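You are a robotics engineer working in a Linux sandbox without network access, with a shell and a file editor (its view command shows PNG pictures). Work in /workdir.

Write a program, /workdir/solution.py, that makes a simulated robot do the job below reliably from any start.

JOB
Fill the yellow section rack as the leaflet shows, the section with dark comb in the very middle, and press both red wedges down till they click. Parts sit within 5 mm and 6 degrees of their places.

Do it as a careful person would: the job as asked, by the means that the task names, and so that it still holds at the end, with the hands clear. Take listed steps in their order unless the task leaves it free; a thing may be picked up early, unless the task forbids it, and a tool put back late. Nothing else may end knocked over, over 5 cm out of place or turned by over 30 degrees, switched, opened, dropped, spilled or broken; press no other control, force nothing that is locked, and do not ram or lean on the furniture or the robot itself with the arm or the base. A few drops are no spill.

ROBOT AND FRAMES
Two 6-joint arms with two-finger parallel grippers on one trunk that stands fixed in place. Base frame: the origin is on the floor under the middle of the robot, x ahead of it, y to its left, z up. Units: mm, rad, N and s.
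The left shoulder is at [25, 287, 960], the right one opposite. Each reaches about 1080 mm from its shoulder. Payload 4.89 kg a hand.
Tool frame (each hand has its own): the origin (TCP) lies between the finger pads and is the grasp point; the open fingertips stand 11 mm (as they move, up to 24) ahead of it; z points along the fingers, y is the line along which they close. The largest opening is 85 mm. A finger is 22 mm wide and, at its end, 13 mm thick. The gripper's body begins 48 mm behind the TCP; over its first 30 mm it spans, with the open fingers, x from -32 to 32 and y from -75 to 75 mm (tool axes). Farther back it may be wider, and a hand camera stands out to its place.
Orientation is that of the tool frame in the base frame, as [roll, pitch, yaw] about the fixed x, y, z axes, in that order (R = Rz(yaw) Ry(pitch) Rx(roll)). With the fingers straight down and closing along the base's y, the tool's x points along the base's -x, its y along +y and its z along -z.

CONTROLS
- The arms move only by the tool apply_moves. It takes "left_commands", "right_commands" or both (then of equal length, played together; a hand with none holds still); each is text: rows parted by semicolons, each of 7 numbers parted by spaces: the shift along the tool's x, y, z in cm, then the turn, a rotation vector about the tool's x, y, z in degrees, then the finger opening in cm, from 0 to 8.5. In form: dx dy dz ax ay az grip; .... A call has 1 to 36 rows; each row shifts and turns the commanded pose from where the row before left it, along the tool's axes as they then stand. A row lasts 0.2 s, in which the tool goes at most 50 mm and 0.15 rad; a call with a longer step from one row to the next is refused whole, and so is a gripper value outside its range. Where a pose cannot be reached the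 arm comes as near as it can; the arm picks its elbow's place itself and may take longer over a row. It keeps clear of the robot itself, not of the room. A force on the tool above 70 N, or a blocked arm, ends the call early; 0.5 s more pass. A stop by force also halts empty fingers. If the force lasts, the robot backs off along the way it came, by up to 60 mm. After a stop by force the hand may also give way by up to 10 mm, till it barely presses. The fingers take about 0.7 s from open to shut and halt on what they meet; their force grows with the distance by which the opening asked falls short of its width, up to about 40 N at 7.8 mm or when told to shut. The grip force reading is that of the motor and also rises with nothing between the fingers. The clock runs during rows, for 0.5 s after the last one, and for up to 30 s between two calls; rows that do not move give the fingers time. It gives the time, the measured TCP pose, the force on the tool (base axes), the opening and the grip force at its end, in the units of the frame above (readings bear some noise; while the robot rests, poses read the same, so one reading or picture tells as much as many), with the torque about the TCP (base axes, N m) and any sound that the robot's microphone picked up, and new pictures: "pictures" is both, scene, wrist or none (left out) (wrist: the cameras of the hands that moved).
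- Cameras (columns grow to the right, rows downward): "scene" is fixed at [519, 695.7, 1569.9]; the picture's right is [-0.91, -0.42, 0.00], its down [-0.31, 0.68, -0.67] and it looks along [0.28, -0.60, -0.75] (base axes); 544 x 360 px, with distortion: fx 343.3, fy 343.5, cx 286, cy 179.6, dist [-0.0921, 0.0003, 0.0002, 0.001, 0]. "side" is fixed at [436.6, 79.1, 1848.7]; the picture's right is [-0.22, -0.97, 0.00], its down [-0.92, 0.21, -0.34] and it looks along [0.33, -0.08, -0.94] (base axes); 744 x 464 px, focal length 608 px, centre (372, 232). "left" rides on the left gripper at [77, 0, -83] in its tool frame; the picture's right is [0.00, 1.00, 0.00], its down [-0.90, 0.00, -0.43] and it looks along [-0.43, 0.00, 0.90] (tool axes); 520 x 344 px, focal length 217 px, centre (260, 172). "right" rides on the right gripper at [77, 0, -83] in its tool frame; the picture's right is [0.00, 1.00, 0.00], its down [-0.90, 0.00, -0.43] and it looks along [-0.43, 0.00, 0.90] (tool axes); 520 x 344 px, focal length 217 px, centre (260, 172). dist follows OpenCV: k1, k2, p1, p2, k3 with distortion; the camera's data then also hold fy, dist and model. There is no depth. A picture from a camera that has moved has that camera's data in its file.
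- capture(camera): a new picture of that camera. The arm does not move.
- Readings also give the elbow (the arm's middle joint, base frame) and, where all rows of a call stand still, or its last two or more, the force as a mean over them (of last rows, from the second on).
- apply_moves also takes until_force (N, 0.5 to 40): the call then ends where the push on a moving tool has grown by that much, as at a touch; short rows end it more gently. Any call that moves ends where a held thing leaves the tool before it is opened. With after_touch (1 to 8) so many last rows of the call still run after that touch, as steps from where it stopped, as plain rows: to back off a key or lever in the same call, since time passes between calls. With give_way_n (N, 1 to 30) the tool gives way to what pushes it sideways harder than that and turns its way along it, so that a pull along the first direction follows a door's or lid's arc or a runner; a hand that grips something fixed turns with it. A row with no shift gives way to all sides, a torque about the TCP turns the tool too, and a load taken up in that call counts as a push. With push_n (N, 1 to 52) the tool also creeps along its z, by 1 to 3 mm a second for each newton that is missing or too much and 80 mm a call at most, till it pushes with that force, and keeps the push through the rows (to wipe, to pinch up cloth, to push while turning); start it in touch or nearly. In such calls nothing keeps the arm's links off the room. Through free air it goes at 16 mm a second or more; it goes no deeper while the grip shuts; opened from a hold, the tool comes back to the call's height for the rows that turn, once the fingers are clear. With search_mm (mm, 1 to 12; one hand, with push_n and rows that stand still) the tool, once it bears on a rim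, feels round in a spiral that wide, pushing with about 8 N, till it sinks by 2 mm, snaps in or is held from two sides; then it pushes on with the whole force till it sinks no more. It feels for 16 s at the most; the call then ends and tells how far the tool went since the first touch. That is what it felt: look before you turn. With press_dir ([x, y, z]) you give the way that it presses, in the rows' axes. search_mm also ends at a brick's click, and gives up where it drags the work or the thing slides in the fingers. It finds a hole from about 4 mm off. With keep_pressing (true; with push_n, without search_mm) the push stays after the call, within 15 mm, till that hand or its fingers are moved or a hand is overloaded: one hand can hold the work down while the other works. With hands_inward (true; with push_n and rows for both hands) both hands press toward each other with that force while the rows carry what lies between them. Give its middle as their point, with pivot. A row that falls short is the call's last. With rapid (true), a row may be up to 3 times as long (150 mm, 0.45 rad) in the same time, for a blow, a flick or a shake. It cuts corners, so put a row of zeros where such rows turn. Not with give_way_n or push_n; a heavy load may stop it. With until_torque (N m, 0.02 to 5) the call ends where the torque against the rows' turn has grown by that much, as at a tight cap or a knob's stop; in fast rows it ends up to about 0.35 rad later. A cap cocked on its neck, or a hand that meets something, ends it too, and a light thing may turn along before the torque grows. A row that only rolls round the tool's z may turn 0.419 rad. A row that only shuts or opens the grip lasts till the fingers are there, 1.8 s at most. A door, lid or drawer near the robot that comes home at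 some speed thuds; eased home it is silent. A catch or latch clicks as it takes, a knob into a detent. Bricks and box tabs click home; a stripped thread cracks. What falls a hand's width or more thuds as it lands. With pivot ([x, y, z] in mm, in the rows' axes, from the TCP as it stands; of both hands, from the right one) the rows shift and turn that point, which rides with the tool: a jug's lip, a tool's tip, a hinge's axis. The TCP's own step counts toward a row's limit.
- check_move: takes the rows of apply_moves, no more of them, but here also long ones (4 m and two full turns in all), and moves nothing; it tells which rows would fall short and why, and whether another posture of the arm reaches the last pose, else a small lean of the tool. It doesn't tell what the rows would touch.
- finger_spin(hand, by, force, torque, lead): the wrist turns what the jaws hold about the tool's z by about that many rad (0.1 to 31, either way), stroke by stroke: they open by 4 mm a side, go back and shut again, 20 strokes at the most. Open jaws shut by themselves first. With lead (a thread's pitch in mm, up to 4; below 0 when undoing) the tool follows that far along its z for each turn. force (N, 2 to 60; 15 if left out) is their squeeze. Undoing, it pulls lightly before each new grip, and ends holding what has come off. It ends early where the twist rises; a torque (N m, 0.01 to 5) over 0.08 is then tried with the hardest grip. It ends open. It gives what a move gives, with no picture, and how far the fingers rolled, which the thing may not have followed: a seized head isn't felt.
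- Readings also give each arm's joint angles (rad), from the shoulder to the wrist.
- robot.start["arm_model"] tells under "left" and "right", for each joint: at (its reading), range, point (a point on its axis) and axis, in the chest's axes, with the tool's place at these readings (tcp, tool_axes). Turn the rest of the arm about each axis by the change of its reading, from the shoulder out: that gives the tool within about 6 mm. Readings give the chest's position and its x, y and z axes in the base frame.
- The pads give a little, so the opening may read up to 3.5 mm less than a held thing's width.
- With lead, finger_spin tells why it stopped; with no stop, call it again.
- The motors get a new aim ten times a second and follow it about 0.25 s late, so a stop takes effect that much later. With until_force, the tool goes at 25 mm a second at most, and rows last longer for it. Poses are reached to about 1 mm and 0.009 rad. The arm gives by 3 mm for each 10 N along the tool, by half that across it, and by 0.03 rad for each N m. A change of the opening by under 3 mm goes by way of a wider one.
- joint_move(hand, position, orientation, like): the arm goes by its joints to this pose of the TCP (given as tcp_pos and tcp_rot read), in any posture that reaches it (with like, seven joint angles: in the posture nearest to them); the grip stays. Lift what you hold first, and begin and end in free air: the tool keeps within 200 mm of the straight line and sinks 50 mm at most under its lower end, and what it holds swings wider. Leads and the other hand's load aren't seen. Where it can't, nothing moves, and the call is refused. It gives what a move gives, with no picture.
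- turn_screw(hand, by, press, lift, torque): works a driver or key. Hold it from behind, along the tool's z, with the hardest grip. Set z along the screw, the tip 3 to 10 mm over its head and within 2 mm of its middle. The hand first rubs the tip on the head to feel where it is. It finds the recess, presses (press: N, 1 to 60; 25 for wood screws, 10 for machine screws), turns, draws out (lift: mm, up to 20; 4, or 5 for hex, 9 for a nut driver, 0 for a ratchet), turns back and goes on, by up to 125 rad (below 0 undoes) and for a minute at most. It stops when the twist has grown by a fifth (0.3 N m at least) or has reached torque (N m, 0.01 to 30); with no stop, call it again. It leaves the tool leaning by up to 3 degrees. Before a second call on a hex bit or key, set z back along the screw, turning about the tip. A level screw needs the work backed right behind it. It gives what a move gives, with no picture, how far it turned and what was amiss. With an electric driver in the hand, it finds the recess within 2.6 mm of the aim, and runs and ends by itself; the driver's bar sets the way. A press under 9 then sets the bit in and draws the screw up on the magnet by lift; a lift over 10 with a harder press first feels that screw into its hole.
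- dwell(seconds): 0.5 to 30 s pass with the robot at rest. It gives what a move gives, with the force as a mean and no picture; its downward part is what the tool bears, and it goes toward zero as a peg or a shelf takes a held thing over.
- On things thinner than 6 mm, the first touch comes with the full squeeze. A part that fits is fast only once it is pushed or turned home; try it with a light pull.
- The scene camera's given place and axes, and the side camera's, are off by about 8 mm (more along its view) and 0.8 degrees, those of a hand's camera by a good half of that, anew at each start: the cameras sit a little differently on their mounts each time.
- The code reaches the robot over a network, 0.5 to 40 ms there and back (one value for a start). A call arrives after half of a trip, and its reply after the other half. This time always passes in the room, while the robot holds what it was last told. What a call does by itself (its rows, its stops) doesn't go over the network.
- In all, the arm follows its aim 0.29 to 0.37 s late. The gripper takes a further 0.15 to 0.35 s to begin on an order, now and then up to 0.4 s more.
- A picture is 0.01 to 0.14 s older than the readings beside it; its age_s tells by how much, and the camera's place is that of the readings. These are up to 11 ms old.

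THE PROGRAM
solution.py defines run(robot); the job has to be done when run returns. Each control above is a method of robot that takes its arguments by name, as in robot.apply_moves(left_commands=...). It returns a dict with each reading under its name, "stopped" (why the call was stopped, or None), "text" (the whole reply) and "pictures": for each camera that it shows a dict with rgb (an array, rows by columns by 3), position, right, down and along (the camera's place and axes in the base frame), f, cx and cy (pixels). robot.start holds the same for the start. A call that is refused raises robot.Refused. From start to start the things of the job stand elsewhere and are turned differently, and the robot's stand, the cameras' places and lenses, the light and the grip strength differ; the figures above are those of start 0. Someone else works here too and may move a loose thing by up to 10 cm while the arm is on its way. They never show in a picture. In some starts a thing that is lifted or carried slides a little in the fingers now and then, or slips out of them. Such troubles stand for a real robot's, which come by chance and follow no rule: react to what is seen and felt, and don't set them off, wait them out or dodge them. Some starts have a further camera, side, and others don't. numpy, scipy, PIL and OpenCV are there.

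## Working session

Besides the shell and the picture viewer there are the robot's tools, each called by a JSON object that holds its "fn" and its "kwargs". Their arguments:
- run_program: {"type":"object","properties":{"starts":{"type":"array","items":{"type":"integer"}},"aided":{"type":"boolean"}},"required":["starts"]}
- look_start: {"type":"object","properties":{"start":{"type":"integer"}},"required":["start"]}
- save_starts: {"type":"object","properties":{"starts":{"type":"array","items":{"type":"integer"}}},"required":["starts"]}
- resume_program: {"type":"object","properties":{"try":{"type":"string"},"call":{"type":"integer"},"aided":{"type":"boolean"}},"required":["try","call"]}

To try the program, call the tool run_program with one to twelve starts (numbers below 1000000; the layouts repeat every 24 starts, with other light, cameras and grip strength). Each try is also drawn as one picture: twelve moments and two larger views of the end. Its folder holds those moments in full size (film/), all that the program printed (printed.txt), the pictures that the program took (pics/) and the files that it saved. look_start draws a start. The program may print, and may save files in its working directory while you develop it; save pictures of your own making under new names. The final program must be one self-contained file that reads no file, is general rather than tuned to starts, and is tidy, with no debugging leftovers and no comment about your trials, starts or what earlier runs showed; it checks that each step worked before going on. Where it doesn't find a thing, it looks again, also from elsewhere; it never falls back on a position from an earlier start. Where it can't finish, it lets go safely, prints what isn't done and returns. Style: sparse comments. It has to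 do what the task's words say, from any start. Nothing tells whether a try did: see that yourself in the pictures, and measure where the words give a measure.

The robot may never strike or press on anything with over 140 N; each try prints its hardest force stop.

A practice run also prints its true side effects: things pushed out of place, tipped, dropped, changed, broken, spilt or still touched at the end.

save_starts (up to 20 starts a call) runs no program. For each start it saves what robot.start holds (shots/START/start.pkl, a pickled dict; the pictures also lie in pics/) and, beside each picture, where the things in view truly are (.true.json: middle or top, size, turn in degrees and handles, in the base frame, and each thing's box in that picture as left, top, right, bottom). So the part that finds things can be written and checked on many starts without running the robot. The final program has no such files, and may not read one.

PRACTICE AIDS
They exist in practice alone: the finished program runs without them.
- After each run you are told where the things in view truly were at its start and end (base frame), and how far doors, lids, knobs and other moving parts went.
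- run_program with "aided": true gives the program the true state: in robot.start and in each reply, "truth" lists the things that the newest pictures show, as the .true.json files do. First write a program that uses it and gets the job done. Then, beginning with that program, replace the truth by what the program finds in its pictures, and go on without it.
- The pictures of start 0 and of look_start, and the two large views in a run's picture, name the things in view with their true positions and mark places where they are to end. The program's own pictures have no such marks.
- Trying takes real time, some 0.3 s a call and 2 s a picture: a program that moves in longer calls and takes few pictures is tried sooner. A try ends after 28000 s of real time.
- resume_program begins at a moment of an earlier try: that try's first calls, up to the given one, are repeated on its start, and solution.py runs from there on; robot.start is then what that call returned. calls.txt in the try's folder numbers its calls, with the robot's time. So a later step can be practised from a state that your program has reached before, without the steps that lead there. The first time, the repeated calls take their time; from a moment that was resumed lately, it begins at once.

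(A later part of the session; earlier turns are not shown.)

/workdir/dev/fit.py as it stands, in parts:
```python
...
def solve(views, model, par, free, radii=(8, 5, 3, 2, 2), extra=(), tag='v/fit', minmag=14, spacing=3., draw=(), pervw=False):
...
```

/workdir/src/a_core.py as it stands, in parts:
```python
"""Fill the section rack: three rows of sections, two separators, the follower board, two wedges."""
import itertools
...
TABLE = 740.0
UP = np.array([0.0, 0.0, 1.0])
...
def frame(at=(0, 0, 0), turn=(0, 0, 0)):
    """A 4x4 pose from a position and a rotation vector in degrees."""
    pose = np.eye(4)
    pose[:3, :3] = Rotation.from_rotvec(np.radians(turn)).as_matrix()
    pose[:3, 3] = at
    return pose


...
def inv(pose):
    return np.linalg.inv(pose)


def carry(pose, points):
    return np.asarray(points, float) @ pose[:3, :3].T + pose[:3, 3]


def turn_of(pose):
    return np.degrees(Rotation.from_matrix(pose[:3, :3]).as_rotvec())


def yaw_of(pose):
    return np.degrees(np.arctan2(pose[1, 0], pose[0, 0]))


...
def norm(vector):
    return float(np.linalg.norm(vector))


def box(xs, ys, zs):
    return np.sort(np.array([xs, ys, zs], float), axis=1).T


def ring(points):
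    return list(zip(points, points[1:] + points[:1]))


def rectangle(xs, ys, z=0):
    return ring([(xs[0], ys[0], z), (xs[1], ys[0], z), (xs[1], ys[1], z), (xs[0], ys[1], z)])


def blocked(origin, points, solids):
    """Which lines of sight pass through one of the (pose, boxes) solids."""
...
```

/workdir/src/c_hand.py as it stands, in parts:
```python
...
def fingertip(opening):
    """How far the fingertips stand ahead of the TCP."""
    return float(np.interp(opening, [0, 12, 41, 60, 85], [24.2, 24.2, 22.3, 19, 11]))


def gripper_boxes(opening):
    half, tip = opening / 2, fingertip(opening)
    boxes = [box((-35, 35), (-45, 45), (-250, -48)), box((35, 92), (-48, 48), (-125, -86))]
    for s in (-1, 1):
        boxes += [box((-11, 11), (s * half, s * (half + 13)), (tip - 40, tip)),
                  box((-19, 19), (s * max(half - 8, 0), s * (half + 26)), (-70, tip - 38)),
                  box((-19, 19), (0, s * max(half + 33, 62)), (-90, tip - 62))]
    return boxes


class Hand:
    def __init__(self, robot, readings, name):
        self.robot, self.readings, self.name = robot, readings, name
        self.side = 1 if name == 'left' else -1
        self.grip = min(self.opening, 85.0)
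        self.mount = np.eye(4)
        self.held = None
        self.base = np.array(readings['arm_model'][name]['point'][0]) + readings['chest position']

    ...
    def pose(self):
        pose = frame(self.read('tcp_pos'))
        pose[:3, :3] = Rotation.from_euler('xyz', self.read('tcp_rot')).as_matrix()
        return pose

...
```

```bash
cd /workdir/src && cat > b_vision.py <<'E'
# ---------------------------------------------------------------- shapes
# Each shape has its origin in the middle of its top, x across it and y along it.

class Shape:
    def __init__(self, name, size, top, outline, others, boxes, spacing):
        self.name, self.size, self.top = name, np.array(size, float), top
        self.grip_width = size[0]
        self.outline, self.boxes = np.array(outline, float), boxes
        self.points, self.tangents = self.sample(outline + others, spacing)

    @staticmethod
    def sample(edges, spacing):
        points, tangents = [], []
        for a, b in np.array(edges, float):
            length = norm(b - a)
            count = max(1, int(length / spacing))
            points += [a + (b - a) * (1 + (length - 2) * (i + 0.5) / count) / length for i in range(count)]
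            tangents += [(b - a) / length] * count
        return np.array(points), np.array(tangents)


def uprights(x, y, low, high):
    return [((a * x, b * y, low), (a * x, b * y, high)) for a in (-1, 1) for b in (-1, 1)]


def section_shape():
    half = [(23.5, -54), (23.5, -40), (20.7, -40), (20.7, 40), (23.5, 40), (23.5, 54)]
    outline = ring([(x, y, 0) for x, y in half] + [(-x, -y, 0) for x, y in half])
    others = uprights(23.5, 54, -108, 0) + [((-23.5, y, -108), (23.5, y, -108)) for y in (-54, 54)]
    boxes = [box((-20.7, 20.7), (-54, 54), (-3, 0)), box((-2, 2), (-54, 54), (-108, 0)),
             box((-23.5, 23.5), (51, 54), (-108, 0)), box((-23.5, 23.5), (-54, -51), (-108, 0))]
    return Shape('section', (47, 108, 108), TABLE + 108, outline, others, boxes, 3)


def board_shape(name, thick, long, high, top):
    x, y = thick / 2, long / 2
    others = uprights(x, y, -high, 0) + rectangle((-x, x), (-y, y), -high)
    return Shape(name, (thick, long, high), top, rectangle((-x, x), (-y, y)), others,
                 [box((-x, x), (-y, y), (-high, 0))], 4)


def wedge_shape():
    others = rectangle((-5.5, 5.5), (-23, 23), -26) + uprights(5.5, 23, -26, 0) + uprights(5.5, 15, -80, -26)
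    boxes = [box((-5.5, 5.5), (-23, 23), (-26, 0)), box((-5.5, 5.5), (-15, 15), (-96, -25))]
    return Shape('wedge', (11, 46, 96), TABLE + 102, rectangle((-5.5, 5.5), (-23, 23)), others, boxes, 2)


def rack_shape():
    outline = rectangle((-101.5, 101.5), (-175.5, 175.5)) + rectangle((-89.5, 89.5), (-163.5, 163.5))
    boxes = [box((s * 89.5, s * 101.5), (-175.5, 175.5), (-98, 0)) for s in (-1, 1)]
    boxes += [box((-101.5, 101.5), (s * 163.5, s * 175.5), (-98, 0)) for s in (-1, 1)]
    others = []
    for y in (-106.5, -63.5, 63.5, 106.5):
        others += rectangle((-89.5, -78), (y - 6, y + 6))[:3]
        boxes.append(box((-90, -78), (y - 6, y + 6), (-98, 0)))
    return Shape('rack', (203, 351, 98), TABLE + 98, outline, others, boxes, 4)


SECTION, WEDGE, RACK = section_shape(), wedge_shape(), rack_shape()
SEPARATOR = board_shape('separator', 3, 337, 89, TABLE + 95)
FOLLOWER = board_shape('follower board', 12, 323, 90, TABLE + 96)

# How far a fit may move a thing: along and about its own x, y, z, in mm and degrees.
FIXED = (0, 0, 0, 0, 0, 0)
STANDING = (30, 30, 0, 0, 0, 10)
FREE = (10, 10, 10, 5, 5, 5)


class Thing:
    def __init__(self, shape, pose):
        self.shape, self.pose = shape, pose
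        self.support, self.seen = 0.0, 0
        self.dark = False

    @property
    def at(self):
        return self.pose[:3, 3]

    def solid(self):
        return self.pose, self.shape.boxes


# ---------------------------------------------------------------- vision

class View:
    """A picture of a hand's camera, with the grippers masked out."""

    def __init__(self, picture, hand, hands):
        self.hand, self.f = hand, picture['f']
        self.centre = np.array([picture['cx'], picture['cy']]) - 0.5
        self.image = cv2.GaussianBlur(np.asarray(picture['rgb'], np.float32), (0, 0), 0.6)
        u, _, v = np.linalg.svd(np.array([picture['right'], picture['down'], picture['along']], float).T)
        self.given = frame(picture['position'])
        self.given[:3, :3] = u @ v
        height, width = self.image.shape[:2]
        pixels = np.stack(np.meshgrid(np.arange(1.5, width, 4), np.arange(1.5, height, 4)), -1)
        rays = np.dstack([(pixels - self.centre) / self.f, np.ones(pixels.shape[:2])]).reshape(-1, 3)
        covered = blocked(self.camera[:3, 3], carry(self.camera, rays * 900),
                          [(h.pose, gripper_boxes(h.opening)) for h in hands]).reshape(pixels.shape[:2])
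        self.clear = cv2.resize((~covered).astype(np.float32), (width, height), interpolation=cv2.INTER_NEAREST)
        self.clear = cv2.erode(self.clear, np.ones((5, 5)), borderType=cv2.BORDER_CONSTANT, borderValue=0)

    @property
    def camera(self):
        return self.given @ self.hand.mount

    def project(self, points):
        local = carry(inv(self.camera), points)
        pixels = self.centre + self.f * local[..., :2] / np.maximum(local[..., 2:], 1)
        return np.where(local[..., 2:] > 20, pixels, -99), local

    def read(self, image, pixels):
        pixels = np.atleast_3d(pixels.T).T if pixels.ndim == 2 else pixels
        maps = np.clip(pixels, -99, 9999).astype(np.float32)
        return cv2.remap(image, maps[..., 0], maps[..., 1], cv2.INTER_LINEAR)

    def shows(self, points, solids):
        pixels, _ = self.project(points)
        shown = self.read(self.clear, pixels[None])[0] > 0.9
        shown[shown] = ~blocked(self.camera[:3, 3], points[shown], solids)
        return shown

    def colours(self, points, solids):
        shown = self.shows(points, solids)
        return self.read(self.image, self.project(points)[0][None])[0][shown]

    def edges(self, thing, solids, radius):
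        """Looks for each edge point of a thing along its normal; also counts the points in view."""
        points = carry(thing.pose, thing.shape.points)
        pixels, _ = self.project(points)
        along = self.project(points + thing.shape.tangents @ thing.pose[:3, :3].T)[0] - pixels
        scale = np.linalg.norm(along, axis=1)
        index = np.flatnonzero(self.shows(points, solids) & (scale > 0.25))
        if not len(index):
            return index, pixels[index], pixels[index], 0
        pixels, along = pixels[index], along[index] / scale[index, None]
        normals = along[:, ::-1] * (1, -1)
        steps = np.arange(-radius - 1.5, radius + 1.6, 0.5)
        line = pixels[:, None] + steps[:, None] * normals[:, None]
        profile = sum(self.read(self.image, line + k * along[:, None]) for k in (-1.5, 0, 1.5)) / 3
        slope = np.linalg.norm(profile[:, 4:] - profile[:, :-4], axis=2)
        before, here, after, steps = slope[:, :-2], slope[:, 1:-1], slope[:, 2:], steps[3:-3]
        peaks = (here >= before) & (here > after) & (here > 9)
        merit = peaks * np.sqrt(here) * np.exp(-0.5 * (steps / radius) ** 2)
        best = np.arange(len(index)), merit.argmax(1)
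        bend = np.minimum(before[best] - 2 * here[best] + after[best], -1e-6)
        offset = steps[best[1]] + 0.25 * (before[best] - after[best]) / bend
        found = peaks.any(1)
        return index[found], (pixels + offset[:, None] * normals)[found], normals[found], len(index)


def residuals(view, thing, index, pixels, normals):
    """Misses in pixels, and their slopes for the thing's pose and the camera's."""
    body = thing.shape.points[index]
    now, local = view.project(carry(thing.pose, body))
    flat = local[:, :2] / local[:, 2:]
    slope = np.column_stack([normals, -(normals * flat).sum(1)]) * view.f / local[:, 2:]
    own = slope @ (view.camera[:3, :3].T @ thing.pose[:3, :3])
    return (((pixels - now) * normals).sum(1), np.hstack([own, np.radians(np.cross(body, own))]),
            np.hstack([-slope, np.radians(np.cross(slope, local))]))


def fit(freedom, views, others=(), radii=(6, 4, 2.5, 1.5), mounts=()):
    """Moves things ({thing: freedom}), and the mounts of some hands' cameras, onto the edges in the views."""
    things = list(freedom)
    slots = {item: slice(6 * i, 6 * i + 6) for i, item in enumerate(things + list(mounts))}
    spread = np.concatenate([freedom[t] for t in things] + [(5, 5, 5, 0.6, 0.6, 0.6)] * len(mounts))
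    prior = np.diag(1 / np.maximum(spread, 1e-5) ** 2)
    moved = np.zeros(len(spread))
    for radius in radii:
        solids = [t.solid() for t in things] + [t.solid() for t in others if t not in freedom]
        matches = [(v, t, v.edges(t, solids, radius)) for v in views for t in things]
        for _ in range(3):
            matrix, vector = prior.copy(), -prior @ moved
            for view, thing, (index, pixels, normals, _) in matches:
                if not len(index):
                    continue
                miss, by_thing, by_camera = residuals(view, thing, index, pixels, normals)
                rows = np.zeros((len(index), len(spread)))
                rows[:, slots[thing]] = by_thing
                if view.hand in slots:
                    rows[:, slots[view.hand]] = by_camera
                weight = 1 / (1 + (miss / max(0.35, radius / 5)) ** 2)
                matrix += rows.T @ (rows * weight[:, None])
                vector += rows.T @ (miss * weight)
            step = np.linalg.solve(matrix, vector)
            moved += step
            for thing in things:
                thing.pose = thing.pose @ frame(*step[slots[thing]].reshape(2, 3))
            for hand in mounts:
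                hand.mount = hand.mount @ frame(*step[slots[hand]].reshape(2, 3))
    for thing in things:
        own = [(v, m) for v, t, m in matches if t is thing]
        thing.seen = sum(m[3] for _, m in own)
        hits = sum((abs(residuals(v, thing, *m[:3])[0]) < 0.8).sum() for v, m in own if len(m[0]))
        thing.support = hits / max(thing.seen, 20)


def search(outline, views, plane, span, angles, count=1, solids=(), grain=2.0):
    """Best places of a flat outline in the xy plane of `plane`, as (score, pose)."""
    margin = abs(outline).max() * 1.2
    xs, ys = (np.arange(-s - margin, s + margin, grain) for s in span)
    grid = carry(plane, np.stack(np.meshgrid(xs, ys, 0, indexing='ij'), -1)[:, :, 0])
    field, cover = np.zeros(grid.shape[:2] + (2,), np.float32), np.zeros(grid.shape[:2], np.float32)
    for view in views:
        pixels, local = view.project(grid)
        shown = view.read(view.clear, pixels) * (local[..., 2] < 520)
        if solids:
            shown *= ~blocked(view.camera[:3, 3], grid.reshape(-1, 3), solids).reshape(shown.shape)
        flat = cv2.GaussianBlur(view.read(view.image, pixels), (0, 0), 0.8)
        gx, gy = (cv2.Sobel(flat, cv2.CV_32F, *order) / 8 for order in ((0, 1), (1, 0)))
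        strength = shown / ((gx * gx + gy * gy).sum(2) + 30)
        field += np.dstack([(gx * gx - gy * gy).sum(2), 2 * (gx * gy).sum(2)]) * strength[..., None]
        cover += shown
    field /= np.maximum(cover, 1)[..., None]
    points, tangents = Shape.sample(outline, grain)
    across = abs(tangents[:, 0]) > 0.7
    weights = np.where(across, 0.35 / across.sum(), 0.65 / (~across).sum())
    half = int(margin / grain)
    best, best_angle = np.zeros(cover.shape, np.float32), np.zeros(cover.shape)
    for angle in angles:
        turn = frame(turn=(0, 0, angle))
        cells = np.round(carry(turn, points)[:, :2] / grain).astype(int) + half
        double = 2 * np.arctan2(*carry(turn, tangents)[:, 1::-1].T)
        kernel = np.zeros((2 * half + 1, 2 * half + 1, 2), np.float32)
        np.add.at(kernel, tuple(cells.T), -np.column_stack([np.cos(double), np.sin(double)]) * weights[:, None])
        score = sum(cv2.filter2D(field[..., k], -1, kernel[..., k], borderType=cv2.BORDER_CONSTANT) for k in (0, 1))
        best_angle[score > best] = angle
        best = np.maximum(best, score)
    best[abs(xs) > span[0]] = 0
    best[:, abs(ys) > span[1]] = 0
    places = []
    for _ in range(count):
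        i, j = np.unravel_index(best.argmax(), best.shape)
        places.append((float(best[i, j]), plane @ frame((xs[i], ys[j], 0), (0, 0, best_angle[i, j]))))
        best[np.ix_(abs(xs - xs[i]) < 12, abs(ys - ys[j]) < 25)] = 0
    return places
E
sed -i '/pixels = np.atleast_3d/d' b_vision.py
cd /workdir; cat > dev/t0.py <<'E'
import sys,glob,pickle,time
for f in ('a_core','b_vision','c_hand'): exec(open(f'/workdir/src/{f}.py').read())
class FH:
    def __init__(s,n): s.name=n; s.mount=np.eye(4)
def load(run):
    log=pickle.load(open(f'/workdir/runs/{run}/log.pkl','rb')); H={n:FH(n) for n in('left','right')}; V=[]; T=[]
    for d in log:
        for n in H: H[n].pose,H[n].opening=d['hands'][n]
        v=View(d['pic'],H[d['hand']],list(H.values())); v.tag=d['hand'][0]+d['tag']; v.rgb=d['pic']['rgb']; V.append(v)
        tr=d['truth']; tr=tr['things'] if isinstance(tr,dict) else tr
        for t in tr or []:
            if not any(t['name']==u['name'] and t['centre']==u['centre'] for u in T): T.append(t)
    return H,V,T
def draw(views,things,out='/workdir/v/a.png',z=1.5,cols=2):
    ims=[]
    for v in views:
        a=cv2.resize(np.clip(v.image[...,::-1]+(1-v.clear[...,None])*[60,0,0],0,255).astype(np.uint8),None,fx=z,fy=z,interpolation=cv2.INTER_CUBIC)
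        so=[t.solid() for t in things]
        for t in things:
            P=carry(t.pose,t.shape.points); P=P[v.shows(P,so)]
            for u in v.project(P)[0]: cv2.circle(a,tuple(np.round(((u+.5)*z-.5)*8).astype(int)),6,(255,0,255),-1,cv2.LINE_AA,3)
        ims.append(a)
    while len(ims)%cols: ims.append(ims[0]*0)
    cv2.imwrite(out,np.vstack([np.hstack(ims[i:i+cols]) for i in range(0,len(ims),cols)]))
def near(t,T,key):
    c=[u for u in T if key in u['name']]; u=min(c,key=lambda u:norm(t.at[:2]-u['centre'][:2]))
    return np.round(t.at[:2]-u['centre'][:2],1).tolist()+[round((yaw_of(t.pose)-u['yaw'])%180-90,1)]
RUNS=sorted(r.split('/')[-2] for r in glob.glob('/workdir/runs/013_*/log.pkl'))
E
cat > dev/t1.py <<'E'
from t0 import *
for run in RUNS:
    t0=time.time(); H,V,T=load(run); t1=time.time()
    c=search(RACK.outline,V[:1],frame((760,0,RACK.top)),(160,200),np.arange(-20,21,1.5),3,grain=3)
    rack=Thing(RACK,c[0][1]); print(run,[round(x[0],2) for x in c],near(rack,T,'rack'))
    c=search(RACK.outline,V[:7],frame((760,0,RACK.top)),(160,200),np.arange(-20,21,1.5),3,grain=3)
    rack=Thing(RACK,c[0][1]); print('  ',[round(x[0],2) for x in c],near(rack,T,'rack')); t2=time.time()
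    for n,vs in (('left',V[:7]),('right',V[7:])):
        r=Thing(RACK,rack.pose)
        fit({r:STANDING},vs,radii=(9,7,5,3,2,1.5,1.5),mounts=[H[n]])
        print('  ',n,np.round(r.at,2),round(yaw_of(r.pose),2),round(r.support,2),r.seen,np.round(H[n].mount[:3,3],1),np.round(turn_of(H[n].mount),2),near(r,T,'rack'))
    t3=time.time()
    c=search(SECTION.outline,V,frame((800,0,SECTION.top)),(230,560),np.arange(-90,90,4),14); t4=time.time()
    S=[Thing(SECTION,p) for _,p in c]
    for s in S: fit({s:STANDING},V,[r],radii=(4,2.5,1.5))
    print('  ',[(round(x[0],2),round(s.support,2),near(s,T,'t section' if s.at[1]<-340 else 'w section')) for x,s in zip(c,S)])
    print('   time',np.round(np.diff([t0,t1,t2,t3,t4,time.time()]),1))
draw([V[i] for i in (0,1,3,5)],[r]+S[:9])
E
cd dev; python3 t1.py 2>&1 | sed 's/np.float64//g'
```

```text
013_start12 [0.57, 0.49, 0.41] [5.4, 0.4, (2.0)]
   [0.73, 0.52, 0.48] [2.4, 0.4, (0.5)]
   left [710.38   8.63 838.  ] -0.6 0.97 1656 [ 0.9 -3.  -0.6] [ 0.16 -0.23  0.41] [-0.6, -0.4, (0.4)]
   right [711.52   8.45 838.  ] -0.57 0.42 1616 [-9.9 -5.3 -4.2] [-0.18  1.98  0.71] [0.5, -0.6, (0.4)]
   [(0.9, (0.85), [-0.1, -0.4, (0.5)]), (0.89, (0.8), [-0.1, -0.4, (-0.3)]), (0.85, (0.88), [-0.5, -0.4, (-0.6)]), (0.82, (0.79), [0.1, 0.1, (-0.4)]), (0.64, (0.39), [-8.1, 8.7, (0.1)]), (0.59, (0.37), [-9.1, -0.6, (-2.5)]), (0.56, (0.38), [-6.8, -4.0, (-1.3)]), (0.55, (0.27), [-4.0, 1.8, (-0.8)]), (0.49, (0.26), [-39.5, -3.7, (-6.4)]), (0.46, (0.3), [0.6, 1.3, (1.1)]), (0.43, (0.21), [7.7, 2.3, (-1.2)]), (0.41, (0.25), [26.0, 2.3, (-7.1)]), (0.39, (0.26), [18.8, -1.4, (-3.3)]), (0.39, (0.22), [-12.5, -1.1, (-9.4)])]
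   time [0.8 1.5 0.7 3.1 1.8]
013_start15 [0.57, 0.49, 0.45] [-1.6, 1.4, (-0.5)]
   [0.6, 0.45, 0.45] [1.4, 4.4, (1.0)]
   left [717.61  28.66 838.  ] 0.06 0.97 1808 [  2.4   0.4 -10.2] [-0.17  0.23 -0.23] [-0.4, -0.3, (0.1)]
   right [722.47  35.18 838.  ] 0.07 0.75 1592 [-2.3  6.4  0.9] [ 0.09  0.24 -0.36] [4.5, 6.2, (0.1)]
   [(0.9, (0.88), [-0.3, -0.7, (0.3)]), (0.9, (0.83), [0.1, -0.9, (0.2)]), (0.89, (0.92), [-0.1, -0.9, (0.3)]), (0.89, (0.9), [0.5, -0.6, (-0.4)]), (0.56, (0.44), [5.6, -5.7, (0.5)]), (0.53, (0.52), [5.3, -5.9, (0.9)]), (0.5, (0.5), [5.3, -7.2, (-0.6)]), (0.5, (0.32), [4.9, -6.4, (0.4)]), (0.48, (0.4), [4.7, 6.2, (0.7)]), (0.46, (0.2), [-33.7, -3.3, (15.2)]), (0.46, (0.17), [99.5, -241.9, (-26.9)]), (0.43, (0.25), [82.8, 41.3, (-77.9)]), (0.42, (0.21), [-36.2, -11.4, (-1.8)]), (0.41, (0.27), [3.6, -26.7, (-3.4)])]
   time [0.9 1.5 0.7 3.1 1.8]
013_start17 [0.52, 0.46, 0.4] [3.4, 1.4, (0.5)]
   [0.67, 0.51, 0.47] [0.4, 1.4, (-1.0)]
   left [728.25  17.74 838.  ] -4.25 0.97 1554 [-3.4 -0.6  5.3] [0.1  0.   0.35] [0.2, 0.7, (-0.3)]
   right [729.68  20.35 838.  ] -5.76 0.56 1523 [ 4.2  0.2 -1.8] [ 0.82 -0.77  1.75] [1.7, 3.4, (-1.8)]
   [(0.91, (0.9), [-0.6, -0.1, (-0.4)]), (0.9, (0.94), [-0.1, 0.6, (0.1)]), (0.87, (0.9), [0.3, -0.0, (0.3)]), (0.85, (0.86), [0.4, 0.9, (0.5)]), (0.62, (0.41), [-2.5, 1.4, (-2.9)]), (0.58, (0.24), [-6.9, -1.4, (-1.5)]), (0.54, (0.28), [-13.6, -4.0, (-2.1)]), (0.51, (0.31), [2.5, 2.7, (0.4)]), (0.45, (0.4), [-5.5, 12.6, (-2.0)]), (0.44, (0.21), [75.3, -219.6, (-11.0)]), (0.43, (0.13), [102.4, -94.9, (-84.7)]), (0.43, (0.23), [81.8, 28.9, (-58.0)]), (0.42, (0.29), [-43.2, -10.4, (7.9)]), (0.42, (0.2), [9.4, 3.1, (-1.9)])]
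   time [0.8 1.4 0.7 2.8 1.7]
013_start22 [0.57, 0.51, 0.42] [3.4, -2.6, (1.5)]
   [0.7, 0.49, 0.49] [0.4, -2.6, (1.5)]
   left [733.64  14.71 838.  ] 1.25 0.97 1616 [ 3.  -2.4 -2.4] [-0.18  0.18  0.47] [-0.4, -0.3, (0.2)]
   right [734.69  14.55 838.  ] 1.23 0.97 1501 [-0.1  0.3  0.4] [-0.08  0.65 -0.29] [0.7, -0.4, (0.2)]
   [(0.9, (0.93), [0.2, 0.0, (-0.3)]), (0.9, (0.94), [-0.8, -0.1, (0.3)]), (0.89, (0.86), [-0.6, -0.4, (0.2)]), (0.89, (0.93), [-0.6, 0.4, (-0.4)]), (0.89, (0.89), [0.9, -0.2, (-0.3)]), (0.88, (0.91), [0.8, -0.1, (-0.3)]), (0.88, (0.88), [0.4, -0.2, (0.3)]), (0.87, (0.92), [0.2, 0.3, (-0.2)]), (0.65, (0.94), [1.2, -0.2, (0.0)]), (0.55, (0.3), [-38.8, 0.7, (-9.8)]), (0.5, (0.25), [-40.8, -12.9, (-2.8)]), (0.49, (0.29), [41.1, 16.6, (1.6)]), (0.48, (0.32), [-41.5, -2.1, (3.2)]), (0.45, (0.28), [-8.8, 25.8, (1.6)])]
   time [0.8 1.4 0.6 2.7 1.6]
013_start27 [0.5, 0.46, 0.39] [1.4, -10.6, (1.5)]
   [0.56, 0.49, 0.43] [1.4, -13.6, (0.0)]
   left [721.67  -4.49 838.  ] 1.04 0.42 1631 [-10.1   1.3  -0.4] [-0.29  2.04  0.69] [0.7, -12.5, (0.0)]
   right [720.6   -4.37 838.  ] 0.97 0.79 1456 [-0.3 -4.9  1.1] [ 0.38  0.4  -0.08] [-0.4, -12.4, (-0.0)]
   [(0.9, (0.95), [-1.0, -0.6, (0.2)]), (0.89, (0.88), [-1.1, -1.2, (0.4)]), (0.87, (0.84), [-1.4, -1.3, (0.2)]), (0.87, (0.98), [-1.3, -0.3, (-0.3)]), (0.84, (0.79), [-2.0, -1.0, (0.5)]), (0.59, (0.47), [10.7, 0.2, (0.3)]), (0.55, (0.22), [1.6, -3.6, (0.0)]), (0.51, (0.21), [6.4, -0.7, (0.1)]), (0.49, (0.34), [9.9, -4.5, (-1.6)]), (0.46, (0.26), [-37.2, -3.3, (12.7)]), (0.44, (0.23), [43.6, 1.1, (20.4)]), (0.42, (0.27), [-8.7, -1.0, (0.9)]), (0.41, (0.24), [43.0, -12.9, (0.9)]), (0.4, (0.2), [-4.4, 25.9, (-2.9)])]
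   time [0.8 1.3 0.6 2.5 1.6]
013_start4 [0.55, 0.48, 0.4] [3.4, -10.6, (0.0)]
   [0.6, 0.5, 0.42] [3.4, -10.6, (0.0)]
   left [732.22   1.96 838.  ] 4.05 0.69 1575 [-6.6 -3.1  2.8] [-0.07  0.5  -0.16] [1.2, -12.0, (0.0)]
   right [732.79   3.29 838.  ] 4.04 0.79 1492 [-3.   0.1  3.9] [-0.06  0.6   0.41] [1.8, -10.7, (0.0)]
   [(0.89, (0.91), [0.6, 0.7, (-0.5)]), (0.89, (0.89), [0.8, 1.2, (-0.3)]), (0.89, (1.0), [0.7, 1.2, (-0.1)]), (0.86, (0.85), [0.2, 1.5, (-0.5)]), (0.81, (0.72), [0.8, 1.1, (-0.3)]), (0.53, (0.24), [94.4, -38.0, (-83.6)]), (0.5, (0.43), [12.5, 1.0, (0.3)]), (0.48, (0.31), [-36.2, -0.5, (10.8)]), (0.47, (0.26), [-41.7, 15.0, (-3.2)]), (0.45, (0.25), [11.3, 0.9, (11.2)]), (0.45, (0.31), [-10.2, -1.7, (3.1)]), (0.45, (0.26), [0.9, 29.5, (2.8)]), (0.44, (0.16), [100.6, 41.8, (0.4)]), (0.43, (0.34), [24.3, 0.6, (-1.9)])]
   time [0.8 1.2 0.6 2.4 1.6]
013_start7 [0.57, 0.5, 0.42] [0.4, 1.4, (1.5)]
   [0.71, 0.51, 0.5] [0.4, 4.4, (1.5)]
   left [724.68  22.78 838.  ] -1.59 0.94 1745 [ 1.6 -1.3 -5.4] [-0.35 -0.16  0.2 ] [-0.3, -0.2, (0.4)]
   right [725.58  21.67 838.  ] -1.54 0.96 1482 [-3.6 -0.8  0.2] [0.12 0.18 0.72] [0.6, -1.3, (0.5)]
   [(0.89, (0.83), [0.1, 0.1, (0.4)]), (0.88, (0.82), [0.4, -0.9, (0.5)]), (0.88, (0.82), [-0.2, 1.0, (0.5)]), (0.87, (0.82), [-0.3, 0.7, (-0.2)]), (0.87, (0.77), [-0.3, 0.2, (0.4)]), (0.86, (0.81), [0.7, -0.9, (0.0)]), (0.86, (0.81), [0.5, -1.5, (0.1)]), (0.84, (0.8), [0.6, -0.9, (0.1)]), (0.67, (0.8), [0.8, -1.2, (-0.3)]), (0.54, (0.34), [-41.7, -3.5, (-2.0)]), (0.43, (0.19), [-1.5, 109.1, (-1.9)]), (0.42, (0.15), [72.4, -64.9, (1.0)]), (0.42, (0.2), [-38.5, 14.0, (3.4)]), (0.42, (0.27), [41.2, -14.1, (4.4)])]
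   time [0.8 1.4 0.6 2.5 1.8]
013_start9 [0.55, 0.46, 0.41] [-0.6, 0.4, (0.0)]
   [0.71, 0.52, 0.5] [-0.6, 3.4, (0.0)]
   left [728.52   6.3  838.  ] 0.47 0.97 1662 [ 1.   3.  -3.8] [0.05 0.21 0.36] [-0.5, 0.3, (-0.5)]
   right [729.21   7.26 838.  ] 0.53 0.97 1482 [-0.3  2.3  0.8] [ 0.07 -0.36 -0.24] [0.2, 1.3, (-0.5)]
   [(0.9, (0.92), [0.1, 0.1, (0.4)]), (0.89, (0.85), [0.4, 1.5, (0.4)]), (0.89, (0.7), [0.4, 0.3, (-0.3)]), (0.89, (0.86), [0.7, 0.7, (0.1)]), (0.89, (0.89), [0.4, 0.2, (0.0)]), (0.88, (0.92), [0.3, 1.5, (-0.4)]), (0.88, (0.86), [0.4, 1.2, (-0.3)]), (0.88, (0.92), [0.2, 0.3, (-0.0)]), (0.81, (0.91), [0.4, 1.1, (0.3)]), (0.47, (0.27), [-42.1, 0.5, (5.7)]), (0.46, (0.25), [38.6, 3.3, (-9.9)]), (0.45, (0.37), [30.1, 0.9, (3.7)]), (0.43, (0.27), [-28.6, 0.6, (-5.5)]), (0.43, (0.21), [-1.4, 30.3, (4.0)])]
   time [0.8 1.2 0.6 2.6 1.7]
```

View /workdir/v/a.png

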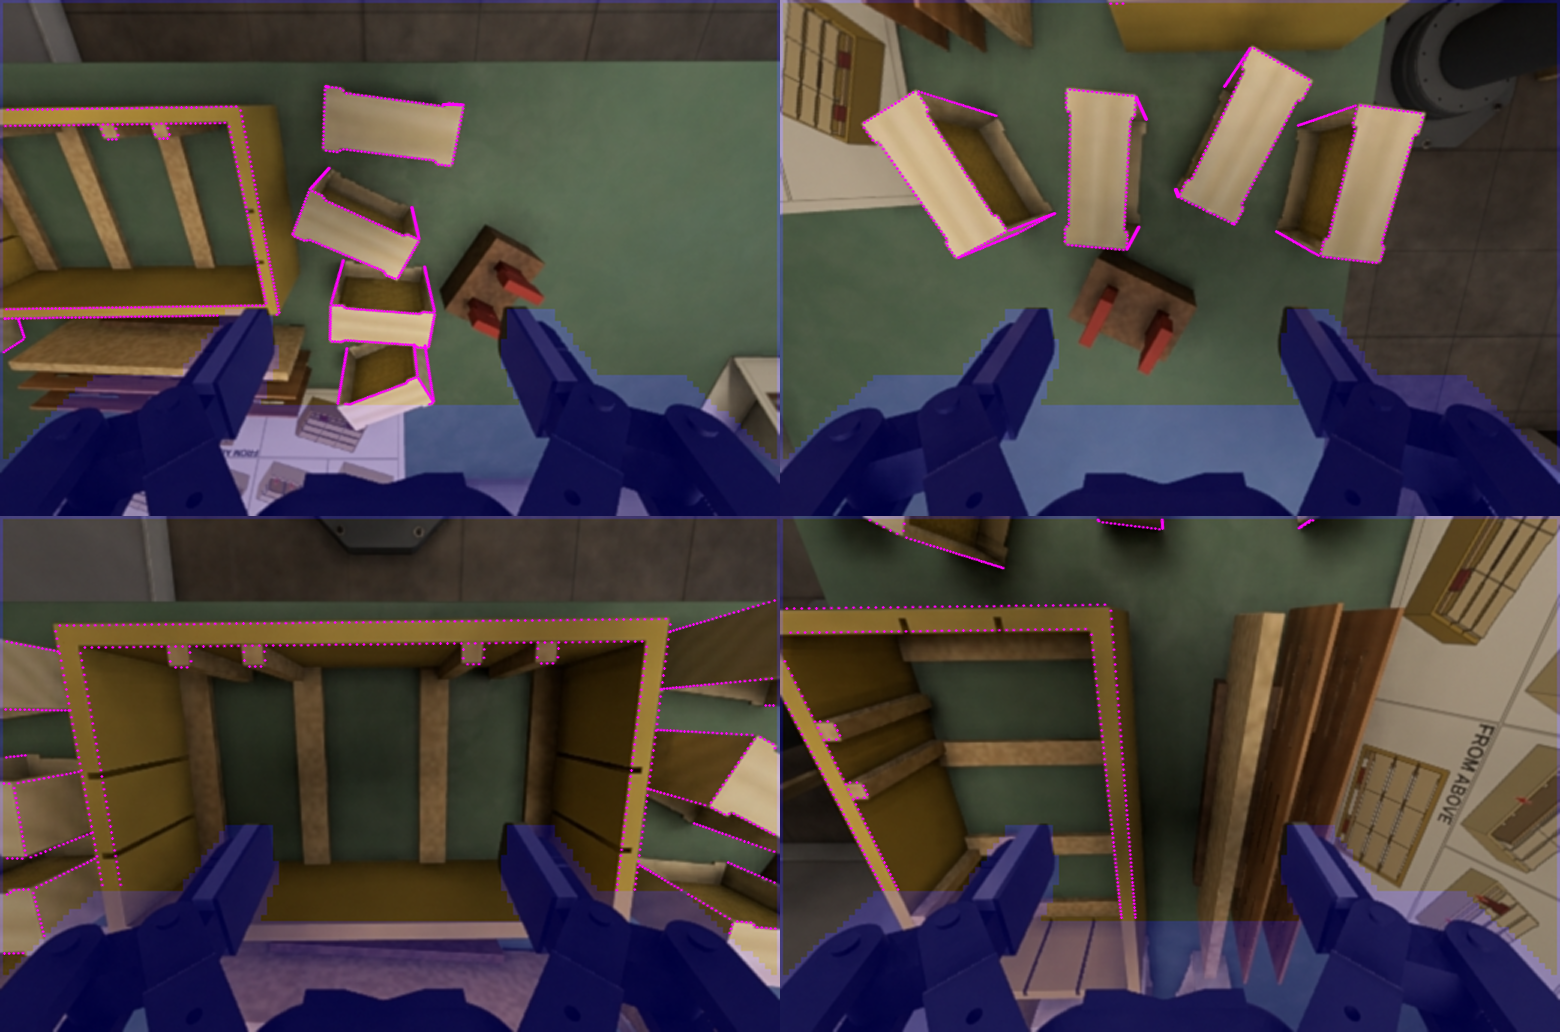

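```bash
cd /workdir; python3 - <<'E'
import re
s=open('src/b_vision.py').read()
s=s.replace('''    def __init__(self, name, size, top, outline, others, boxes, spacing):
        self.name, self.size, self.top = name, np.array(size, float), top
        self.grip_width = size[0]
        self.outline, self.boxes = np.array(outline, float), boxes
        self.points, self.tangents = self.sample(outline + others, spacing)
''','''    """The outline runs counter-clockwise round the top; `tint` is a colour mix in which that stands out."""

    def __init__(self, name, size, top, tint, outline, others, boxes, spacing):
        self.name, self.size, self.top = name, np.array(size, float), top
        self.tint = np.array(tint, np.float32) / norm(tint)
        self.grip_width = size[0]
        self.outline, self.boxes = np.array(outline, float), boxes
        self.points, self.tangents = self.sample(outline + others, spacing)
        self.on_outline = np.arange(len(self.points)) < len(self.sample(outline, spacing)[0])
''')
s=s.replace("TABLE + 108, outline","TABLE + 108, (1, 0.5, 0.5), outline")
s=s.replace("def board_shape(name, thick, long, high, top):","def board_shape(name, thick, long, high, top, tint):")
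s=s.replace("(thick, long, high), top, rect","(thick, long, high), top, tint, rect")
s=s.replace("TABLE + 102, rect","TABLE + 102, (1, -0.7, 0), rect")
s=s.replace("rectangle((-89.5, 89.5), (-163.5, 163.5))","rectangle((89.5, -89.5), (-163.5, 163.5))")
s=s.replace("TABLE + 98, outline","TABLE + 98, (0.6, 0.5, -1), outline")
s=s.replace("TABLE + 95)","TABLE + 95, (1, -0.5, 0))").replace("TABLE + 96)","TABLE + 96, (1, 0.5, 0))")
s=s.replace('''        slope = np.linalg.norm(profile[:, 4:] - profile[:, :-4], axis=2)
''','''        change = profile[:, 4:] - profile[:, :-4]
        slope = np.linalg.norm(change, axis=2)
''')
s=s.replace('''        merit = peaks * np.sqrt(here) * np.exp(-0.5 * (steps / radius) ** 2)
''','''        inverse = thing.shape.on_outline[index, None] & (change[:, 1:-1] @ thing.shape.tint < 0)
        merit = peaks * np.sqrt(here) * np.exp(-0.5 * (steps / radius) ** 2) * np.where(inverse, 0.2, 1)
        if radius > 3:
            peaks &= ~inverse
            merit *= peaks
''')
a=s.index('def search(')
s=s[:a]+'''def search(outline, tint, views, plane, span, angles, count=1, solids=(), grain=2.0):
    """Best places of a flat outline in the xy plane of `plane`, as (score, pose)."""
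    margin = np.linalg.norm(outline, axis=2).max() + 4
    xs, ys = (np.arange(-s - margin, s + margin, grain) for s in span)
    grid = carry(plane, np.stack(np.meshgrid(xs, ys, 0, indexing='ij'), -1)[:, :, 0])
    field, cover = np.zeros(grid.shape[:2] + (2,), np.float32), np.zeros(grid.shape[:2], np.float32)
    for view in views:
        pixels, local = view.project(grid)
        shown = view.read(view.clear, pixels) * (local[..., 2] < 520)
        if solids:
            shown *= ~blocked(view.camera[:3, 3], grid.reshape(-1, 3), solids).reshape(shown.shape)
        flat = cv2.GaussianBlur(view.read(view.image @ tint, pixels), (0, 0), 0.8)
        slope = np.dstack(np.gradient(flat))
        field += slope * (shown / np.sqrt((slope ** 2).sum(2) + 16))[..., None]
        cover += shown
    field /= np.maximum(cover, 1)[..., None]
    points, tangents = Shape.sample(outline, grain)
    across = abs(tangents[:, 0]) > 0.7
    inward = np.cross(UP, tangents) * np.where(across, 0.35 / across.sum(), 0.65 / (~across).sum())[:, None]
    half = int(margin / grain)
    best, best_angle = np.zeros(cover.shape, np.float32), np.zeros(cover.shape)
    for angle in angles:
        turn = frame(turn=(0, 0, angle))
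        cells = np.round(carry(turn, points)[:, :2] / grain).astype(int) + half
        kernel = np.zeros((2 * half + 1, 2 * half + 1, 2), np.float32)
        np.add.at(kernel, tuple(cells.T), carry(turn, inward)[:, :2])
        score = sum(cv2.filter2D(field[..., k], -1, kernel[..., k], borderType=cv2.BORDER_CONSTANT) for k in (0, 1))
        best_angle[score > best] = angle
        best = np.maximum(best, score)
'''+s[s.index("    best[abs(xs) > span[0]] = 0"):]
s=s.replace("(5, 5, 5, 0.6, 0.6, 0.6)","(3, 3, 6, 0.4, 0.4, 0.4)")
open('src/b_vision.py','w').write(s)
s=open('src/c_hand.py').read()
a=s.index('def gripper_boxes'); b=s.index('class Hand')
s=s[:a]+'''def gripper_boxes(opening):
    half, tip = opening / 2, fingertip(opening)
    boxes = [box((-32, 32), (-42, 42), (-250, -57)), box((32, 92), (-48, 48), (-125, -86))]
    for s in (-1, 1):
        boxes += [box((-11.5, 11.5), (s * (half - 1), s * (half + 13)), (tip - 40, tip)),
                  box((-18, 18), (s * max(half - 6, 0), s * (half + 22)), (-70, tip - 40)),
                  box((-18, 18), (0, s * max(half + 30, 62)), (-90, tip - 64))]
    return boxes


'''+s[b:]
open('src/c_hand.py','w').write(s)
E
cat > dev/t1.py <<'E'
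from t0 import *
for run in RUNS:
    t0=time.time(); H,V,T=load(run); t1=time.time()
    c=search(RACK.outline,RACK.tint,V[:1],frame((760,0,RACK.top)),(160,200),np.arange(-20,21,1.5),3,grain=3)
    rack=Thing(RACK,c[0][1]); print(run,[round(x[0],2) for x in c],near(rack,T,'rack'))
    t2=time.time(); R=[]
    for n,vs in (('left',V[:7]),('right',V[7:])):
        r=Thing(RACK,rack.pose); R.append(r)
        fit({r:STANDING},vs,radii=(12,9,7,5,3,2,1.5,1.5),mounts=[H[n]])
        print('  ',n,np.round(r.at,2),round(yaw_of(r.pose),2),round(r.support,2),r.seen,np.round(H[n].mount[:3,3],1),np.round(turn_of(H[n].mount),2),near(r,T,'rack'))
    t3=time.time()
    c=search(SECTION.outline,SECTION.tint,V,frame((800,0,SECTION.top)),(230,560),np.arange(-90,90,4),12); t4=time.time()
    S=[Thing(SECTION,p) for _,p in c]
    for s in S: fit({s:STANDING},V,[r],radii=(4,2.5,1.5))
    print('  ',[(round(x[0],2),round(s.support,2)) for x,s in zip(c,S)], np.round(R[1].at-R[0].at,2))
    for n,vs,r,sg in (('left',V[:7],R[0],1),('right',V[7:],R[1],-1)):
        fit({r:STANDING,**{s:STANDING for s in S[:9] if s.at[1]*sg>0}},vs,S[:9],radii=(2,1.5),mounts=[H[n]])
        print('  ',n,np.round(r.at,2),round(yaw_of(r.pose),2),round(r.support,2),r.seen,np.round(H[n].mount[:3,3],1),np.round(turn_of(H[n].mount),2),near(r,T,'rack'))
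draw([V[i] for i in (0,1,3,5)],[R[0]]+S[:9])
E
cd dev; python3 t1.py 2>&1 | sed 's/np.float64//g'
```

```text
013_start12 [0.59, 0.48, 0.47] [6.3, 1.3, (2.0)]
   left [710.41   8.6  838.  ] -0.59 0.97 1935 [ 0.9 -2.9 -0.5] [ 0.19 -0.24  0.4 ] [-0.6, -0.4, (0.4)]
   right [710.92   9.92 838.  ] -0.59 0.87 2118 [  4.2   2.8 -16.2] [0.45 0.11 0.01] [-0.1, 0.9, (0.4)]
   [(0.97, (0.79)), (0.97, (0.74)), (0.97, (0.9)), (0.96, (0.79)), (0.95, (0.81)), (0.94, (0.9)), (0.91, (0.82)), (0.87, (0.85)), (0.86, (0.75)), (0.6, (0.4)), (0.58, (0.22)), (0.57, (0.3))] [ 0.51  1.33 -0.  ]
   left [710.42   8.6  838.  ] -0.62 0.97 1931 [ 1.2 -2.8 -0.4] [ 0.2  -0.28  0.41] [-0.6, -0.4, (0.4)]
   right [710.91   9.86 838.  ] -0.6 0.86 2117 [  4.5   2.7 -16.2] [0.45 0.05 0.01] [-0.1, 0.9, (0.4)]
013_start15 [0.55, 0.42, 0.42] [-3.7, -0.7, (-0.5)]
   left [717.62  28.64 838.  ] 0.07 0.95 2190 [  2.4   0.5 -10.2] [-0.15  0.22 -0.24] [-0.4, -0.4, (0.1)]
   right [716.58  29.27 838.  ] 0.09 0.96 1811 [ 2.5  1.  -0.6] [ 0.16  0.5  -0.28] [-1.4, 0.3, (0.1)]
   [(0.97, (0.9)), (0.97, (0.8)), (0.97, (0.89)), (0.96, (0.88)), (0.96, (0.81)), (0.95, (0.87)), (0.93, (0.81)), (0.88, (0.9)), (0.87, (0.96)), (0.6, (0.29)), (0.59, (0.29)), (0.56, (0.26))] [-1.04  0.63  0.  ]
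   left [717.63  28.62 838.  ] 0.08 0.95 2190 [  2.4   0.5 -10.2] [-0.15  0.22 -0.25] [-0.4, -0.4, (0.1)]
   right [716.58  29.25 838.  ] 0.09 0.96 1811 [ 2.6  1.  -0.6] [ 0.17  0.48 -0.28] [-1.4, 0.3, (0.1)]
013_start17 [0.55, 0.44, 0.42] [4.3, 2.3, (0.5)]
   left [728.23  17.77 838.  ] -4.25 0.98 1888 [-3.4 -0.5  5.3] [ 0.13 -0.01  0.34] [0.2, 0.8, (-0.2)]
   right [728.84  16.2  838.  ] -4.21 0.84 2154 [ -4.7   3.4 -14.9] [ 0.48 -0.1   0.34] [0.8, -0.8, (-0.2)]
   [(0.97, (0.82)), (0.97, (0.78)), (0.97, (0.83)), (0.96, (0.95)), (0.96, (0.94)), (0.96, (0.9)), (0.95, (0.9)), (0.95, (0.77)), (0.91, (0.83)), (0.58, (0.27)), (0.57, (0.23)), (0.56, (0.37))] [ 0.61 -1.58 -0.  ]
   left [728.24  17.77 838.  ] -4.26 0.97 1889 [-3.4 -0.4  5.3] [ 0.15 -0.01  0.35] [0.2, 0.8, (-0.3)]
   right [728.86  16.28 838.  ] -4.25 0.84 2151 [ -4.8   3.4 -14.8] [ 0.51 -0.06  0.38] [0.9, -0.7, (-0.2)]
013_start22 [0.58, 0.47, 0.46] [4.3, -1.7, (1.5)]
   left [733.65  14.68 838.  ] 1.26 0.97 1992 [ 3.  -2.2 -2.4] [-0.14  0.17  0.45] [-0.4, -0.3, (0.3)]
   right [734.69  14.54 838.  ] 1.23 0.97 1847 [-0.1  0.3  0.4] [-0.07  0.65 -0.29] [0.7, -0.5, (0.2)]
   [(0.97, (0.94)), (0.97, (0.87)), (0.97, (0.9)), (0.97, (0.9)), (0.97, (0.93)), (0.96, (0.83)), (0.95, (0.9)), (0.92, (0.93)), (0.68, (0.94)), (0.6, (0.3)), (0.57, (0.23)), (0.57, (0.26))] [ 1.04 -0.15  0.  ]
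   left [733.65  14.69 838.  ] 1.25 0.97 1992 [ 3.1 -2.2 -2.4] [-0.13  0.16  0.46] [-0.3, -0.3, (0.2)]
   right [734.67  14.56 838.  ] 1.22 0.97 1848 [-0.2  0.1  0.4] [-0.1   0.66 -0.28] [0.7, -0.4, (0.2)]
013_start27 [0.53, 0.44, 0.39] [2.3, -9.7, (1.5)]
   left [721.22   8.21 838.  ] 1.0 0.98 1796 [ 5.  -3.   6.5] [-0.46  0.62  0.08] [0.2, 0.2, (0.0)]
   right [720.39   7.65 838.  ] 0.97 0.97 1772 [-0.3 -4.9  1.1] [ 0.4   0.41 -0.06] [-0.6, -0.3, (-0.0)]
   [(0.97, (0.94)), (0.97, (0.95)), (0.97, (0.87)), (0.97, (0.95)), (0.96, (0.88)), (0.96, (0.89)), (0.95, (0.98)), (0.94, (0.74)), (0.92, (0.87)), (0.58, (0.27)), (0.56, (0.27)), (0.55, (0.27))] [-0.83 -0.56  0.  ]
   left [721.22   8.18 838.  ] 1.0 0.98 1797 [ 5.2 -3.1  6.5] [-0.48  0.58  0.08] [0.2, 0.2, (-0.0)]
   right [720.42   7.64 838.  ] 0.97 0.97 1772 [-0.2 -4.9  1.1] [ 0.38  0.38 -0.07] [-0.6, -0.4, (-0.0)]
013_start4 [0.57, 0.45, 0.44] [4.3, -9.7, (0.0)]
   left [731.4  13.8 838. ] 4.04 0.96 1902 [ 5.5 -4.   2.6] [-0.11  0.47 -0.16] [0.4, -0.2, (0.0)]
   right [731.98  15.27 838.  ] 4.02 0.97 1800 [-3.   0.3  3.9] [-0.    0.59  0.43] [1.0, 1.3, (0.0)]
   [(0.97, (0.8)), (0.97, (0.88)), (0.97, (0.92)), (0.97, (1.0)), (0.97, (0.96)), (0.96, (0.87)), (0.96, (0.94)), (0.95, (0.69)), (0.92, (0.84)), (0.61, (0.35)), (0.57, (0.42)), (0.57, (0.22))] [0.57 1.47 0.  ]
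   left [731.41  13.82 838.  ] 4.02 0.96 1901 [ 5.4 -4.1  2.6] [-0.14  0.48 -0.14] [0.4, -0.2, (0.0)]
   right [731.98  15.26 838.  ] 4.02 0.97 1800 [-2.9  0.3  4. ] [-0.    0.57  0.43] [1.0, 1.3, (0.0)]
013_start7 [0.57, 0.44, 0.44] [-1.7, 2.3, (0.0)]
   left [724.7   22.75 838.  ] -1.55 0.92 2142 [ 1.5 -1.2 -5.4] [-0.32 -0.15  0.18] [-0.3, -0.3, (0.4)]
   right [725.57  21.67 838.  ] -1.53 0.95 1828 [-3.6 -0.8  0.1] [0.11 0.17 0.71] [0.6, -1.3, (0.5)]
   [(0.97, (0.83)), (0.97, (0.81)), (0.96, (0.79)), (0.96, (0.83)), (0.96, (0.71)), (0.95, (0.77)), (0.95, (0.82)), (0.91, (0.81)), (0.78, (0.8)), (0.62, (0.16)), (0.58, (0.28)), (0.55, (0.2))] [ 0.87 -1.08 -0.  ]
   left [724.72  22.81 838.  ] -1.57 0.92 2140 [ 1.6 -1.3 -5.3] [-0.36 -0.15  0.18] [-0.3, -0.2, (0.4)]
   right [725.55  21.65 838.  ] -1.56 0.96 1828 [-3.4 -0.9  0.1] [0.13 0.16 0.74] [0.6, -1.3, (0.4)]
013_start9 [0.56, 0.44, 0.43] [-2.7, 1.3, (0.0)]
   left [728.54   6.3  838.  ] 0.48 0.97 1972 [ 1.   3.1 -3.8] [0.06 0.2  0.35] [-0.5, 0.3, (-0.5)]
   right [729.2    7.28 838.  ] 0.53 0.97 1824 [-0.3  2.2  0.7] [ 0.06 -0.36 -0.24] [0.2, 1.3, (-0.5)]
   [(0.97, (0.82)), (0.97, (0.93)), (0.97, (0.72)), (0.97, (0.89)), (0.96, (0.91)), (0.96, (0.84)), (0.96, (0.89)), (0.94, (0.86)), (0.91, (0.91)), (0.61, (0.2)), (0.59, (0.27)), (0.54, (0.24))] [ 0.66  0.98 -0.  ]
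   left [728.6    6.22 838.  ] 0.52 0.98 1971 [ 1.2  3.2 -3.7] [0.1  0.17 0.3 ] [-0.4, 0.2, (-0.5)]
   right [729.21   7.29 838.  ] 0.53 0.96 1824 [-0.3  2.2  0.8] [ 0.04 -0.35 -0.23] [0.2, 1.3, (-0.5)]
```

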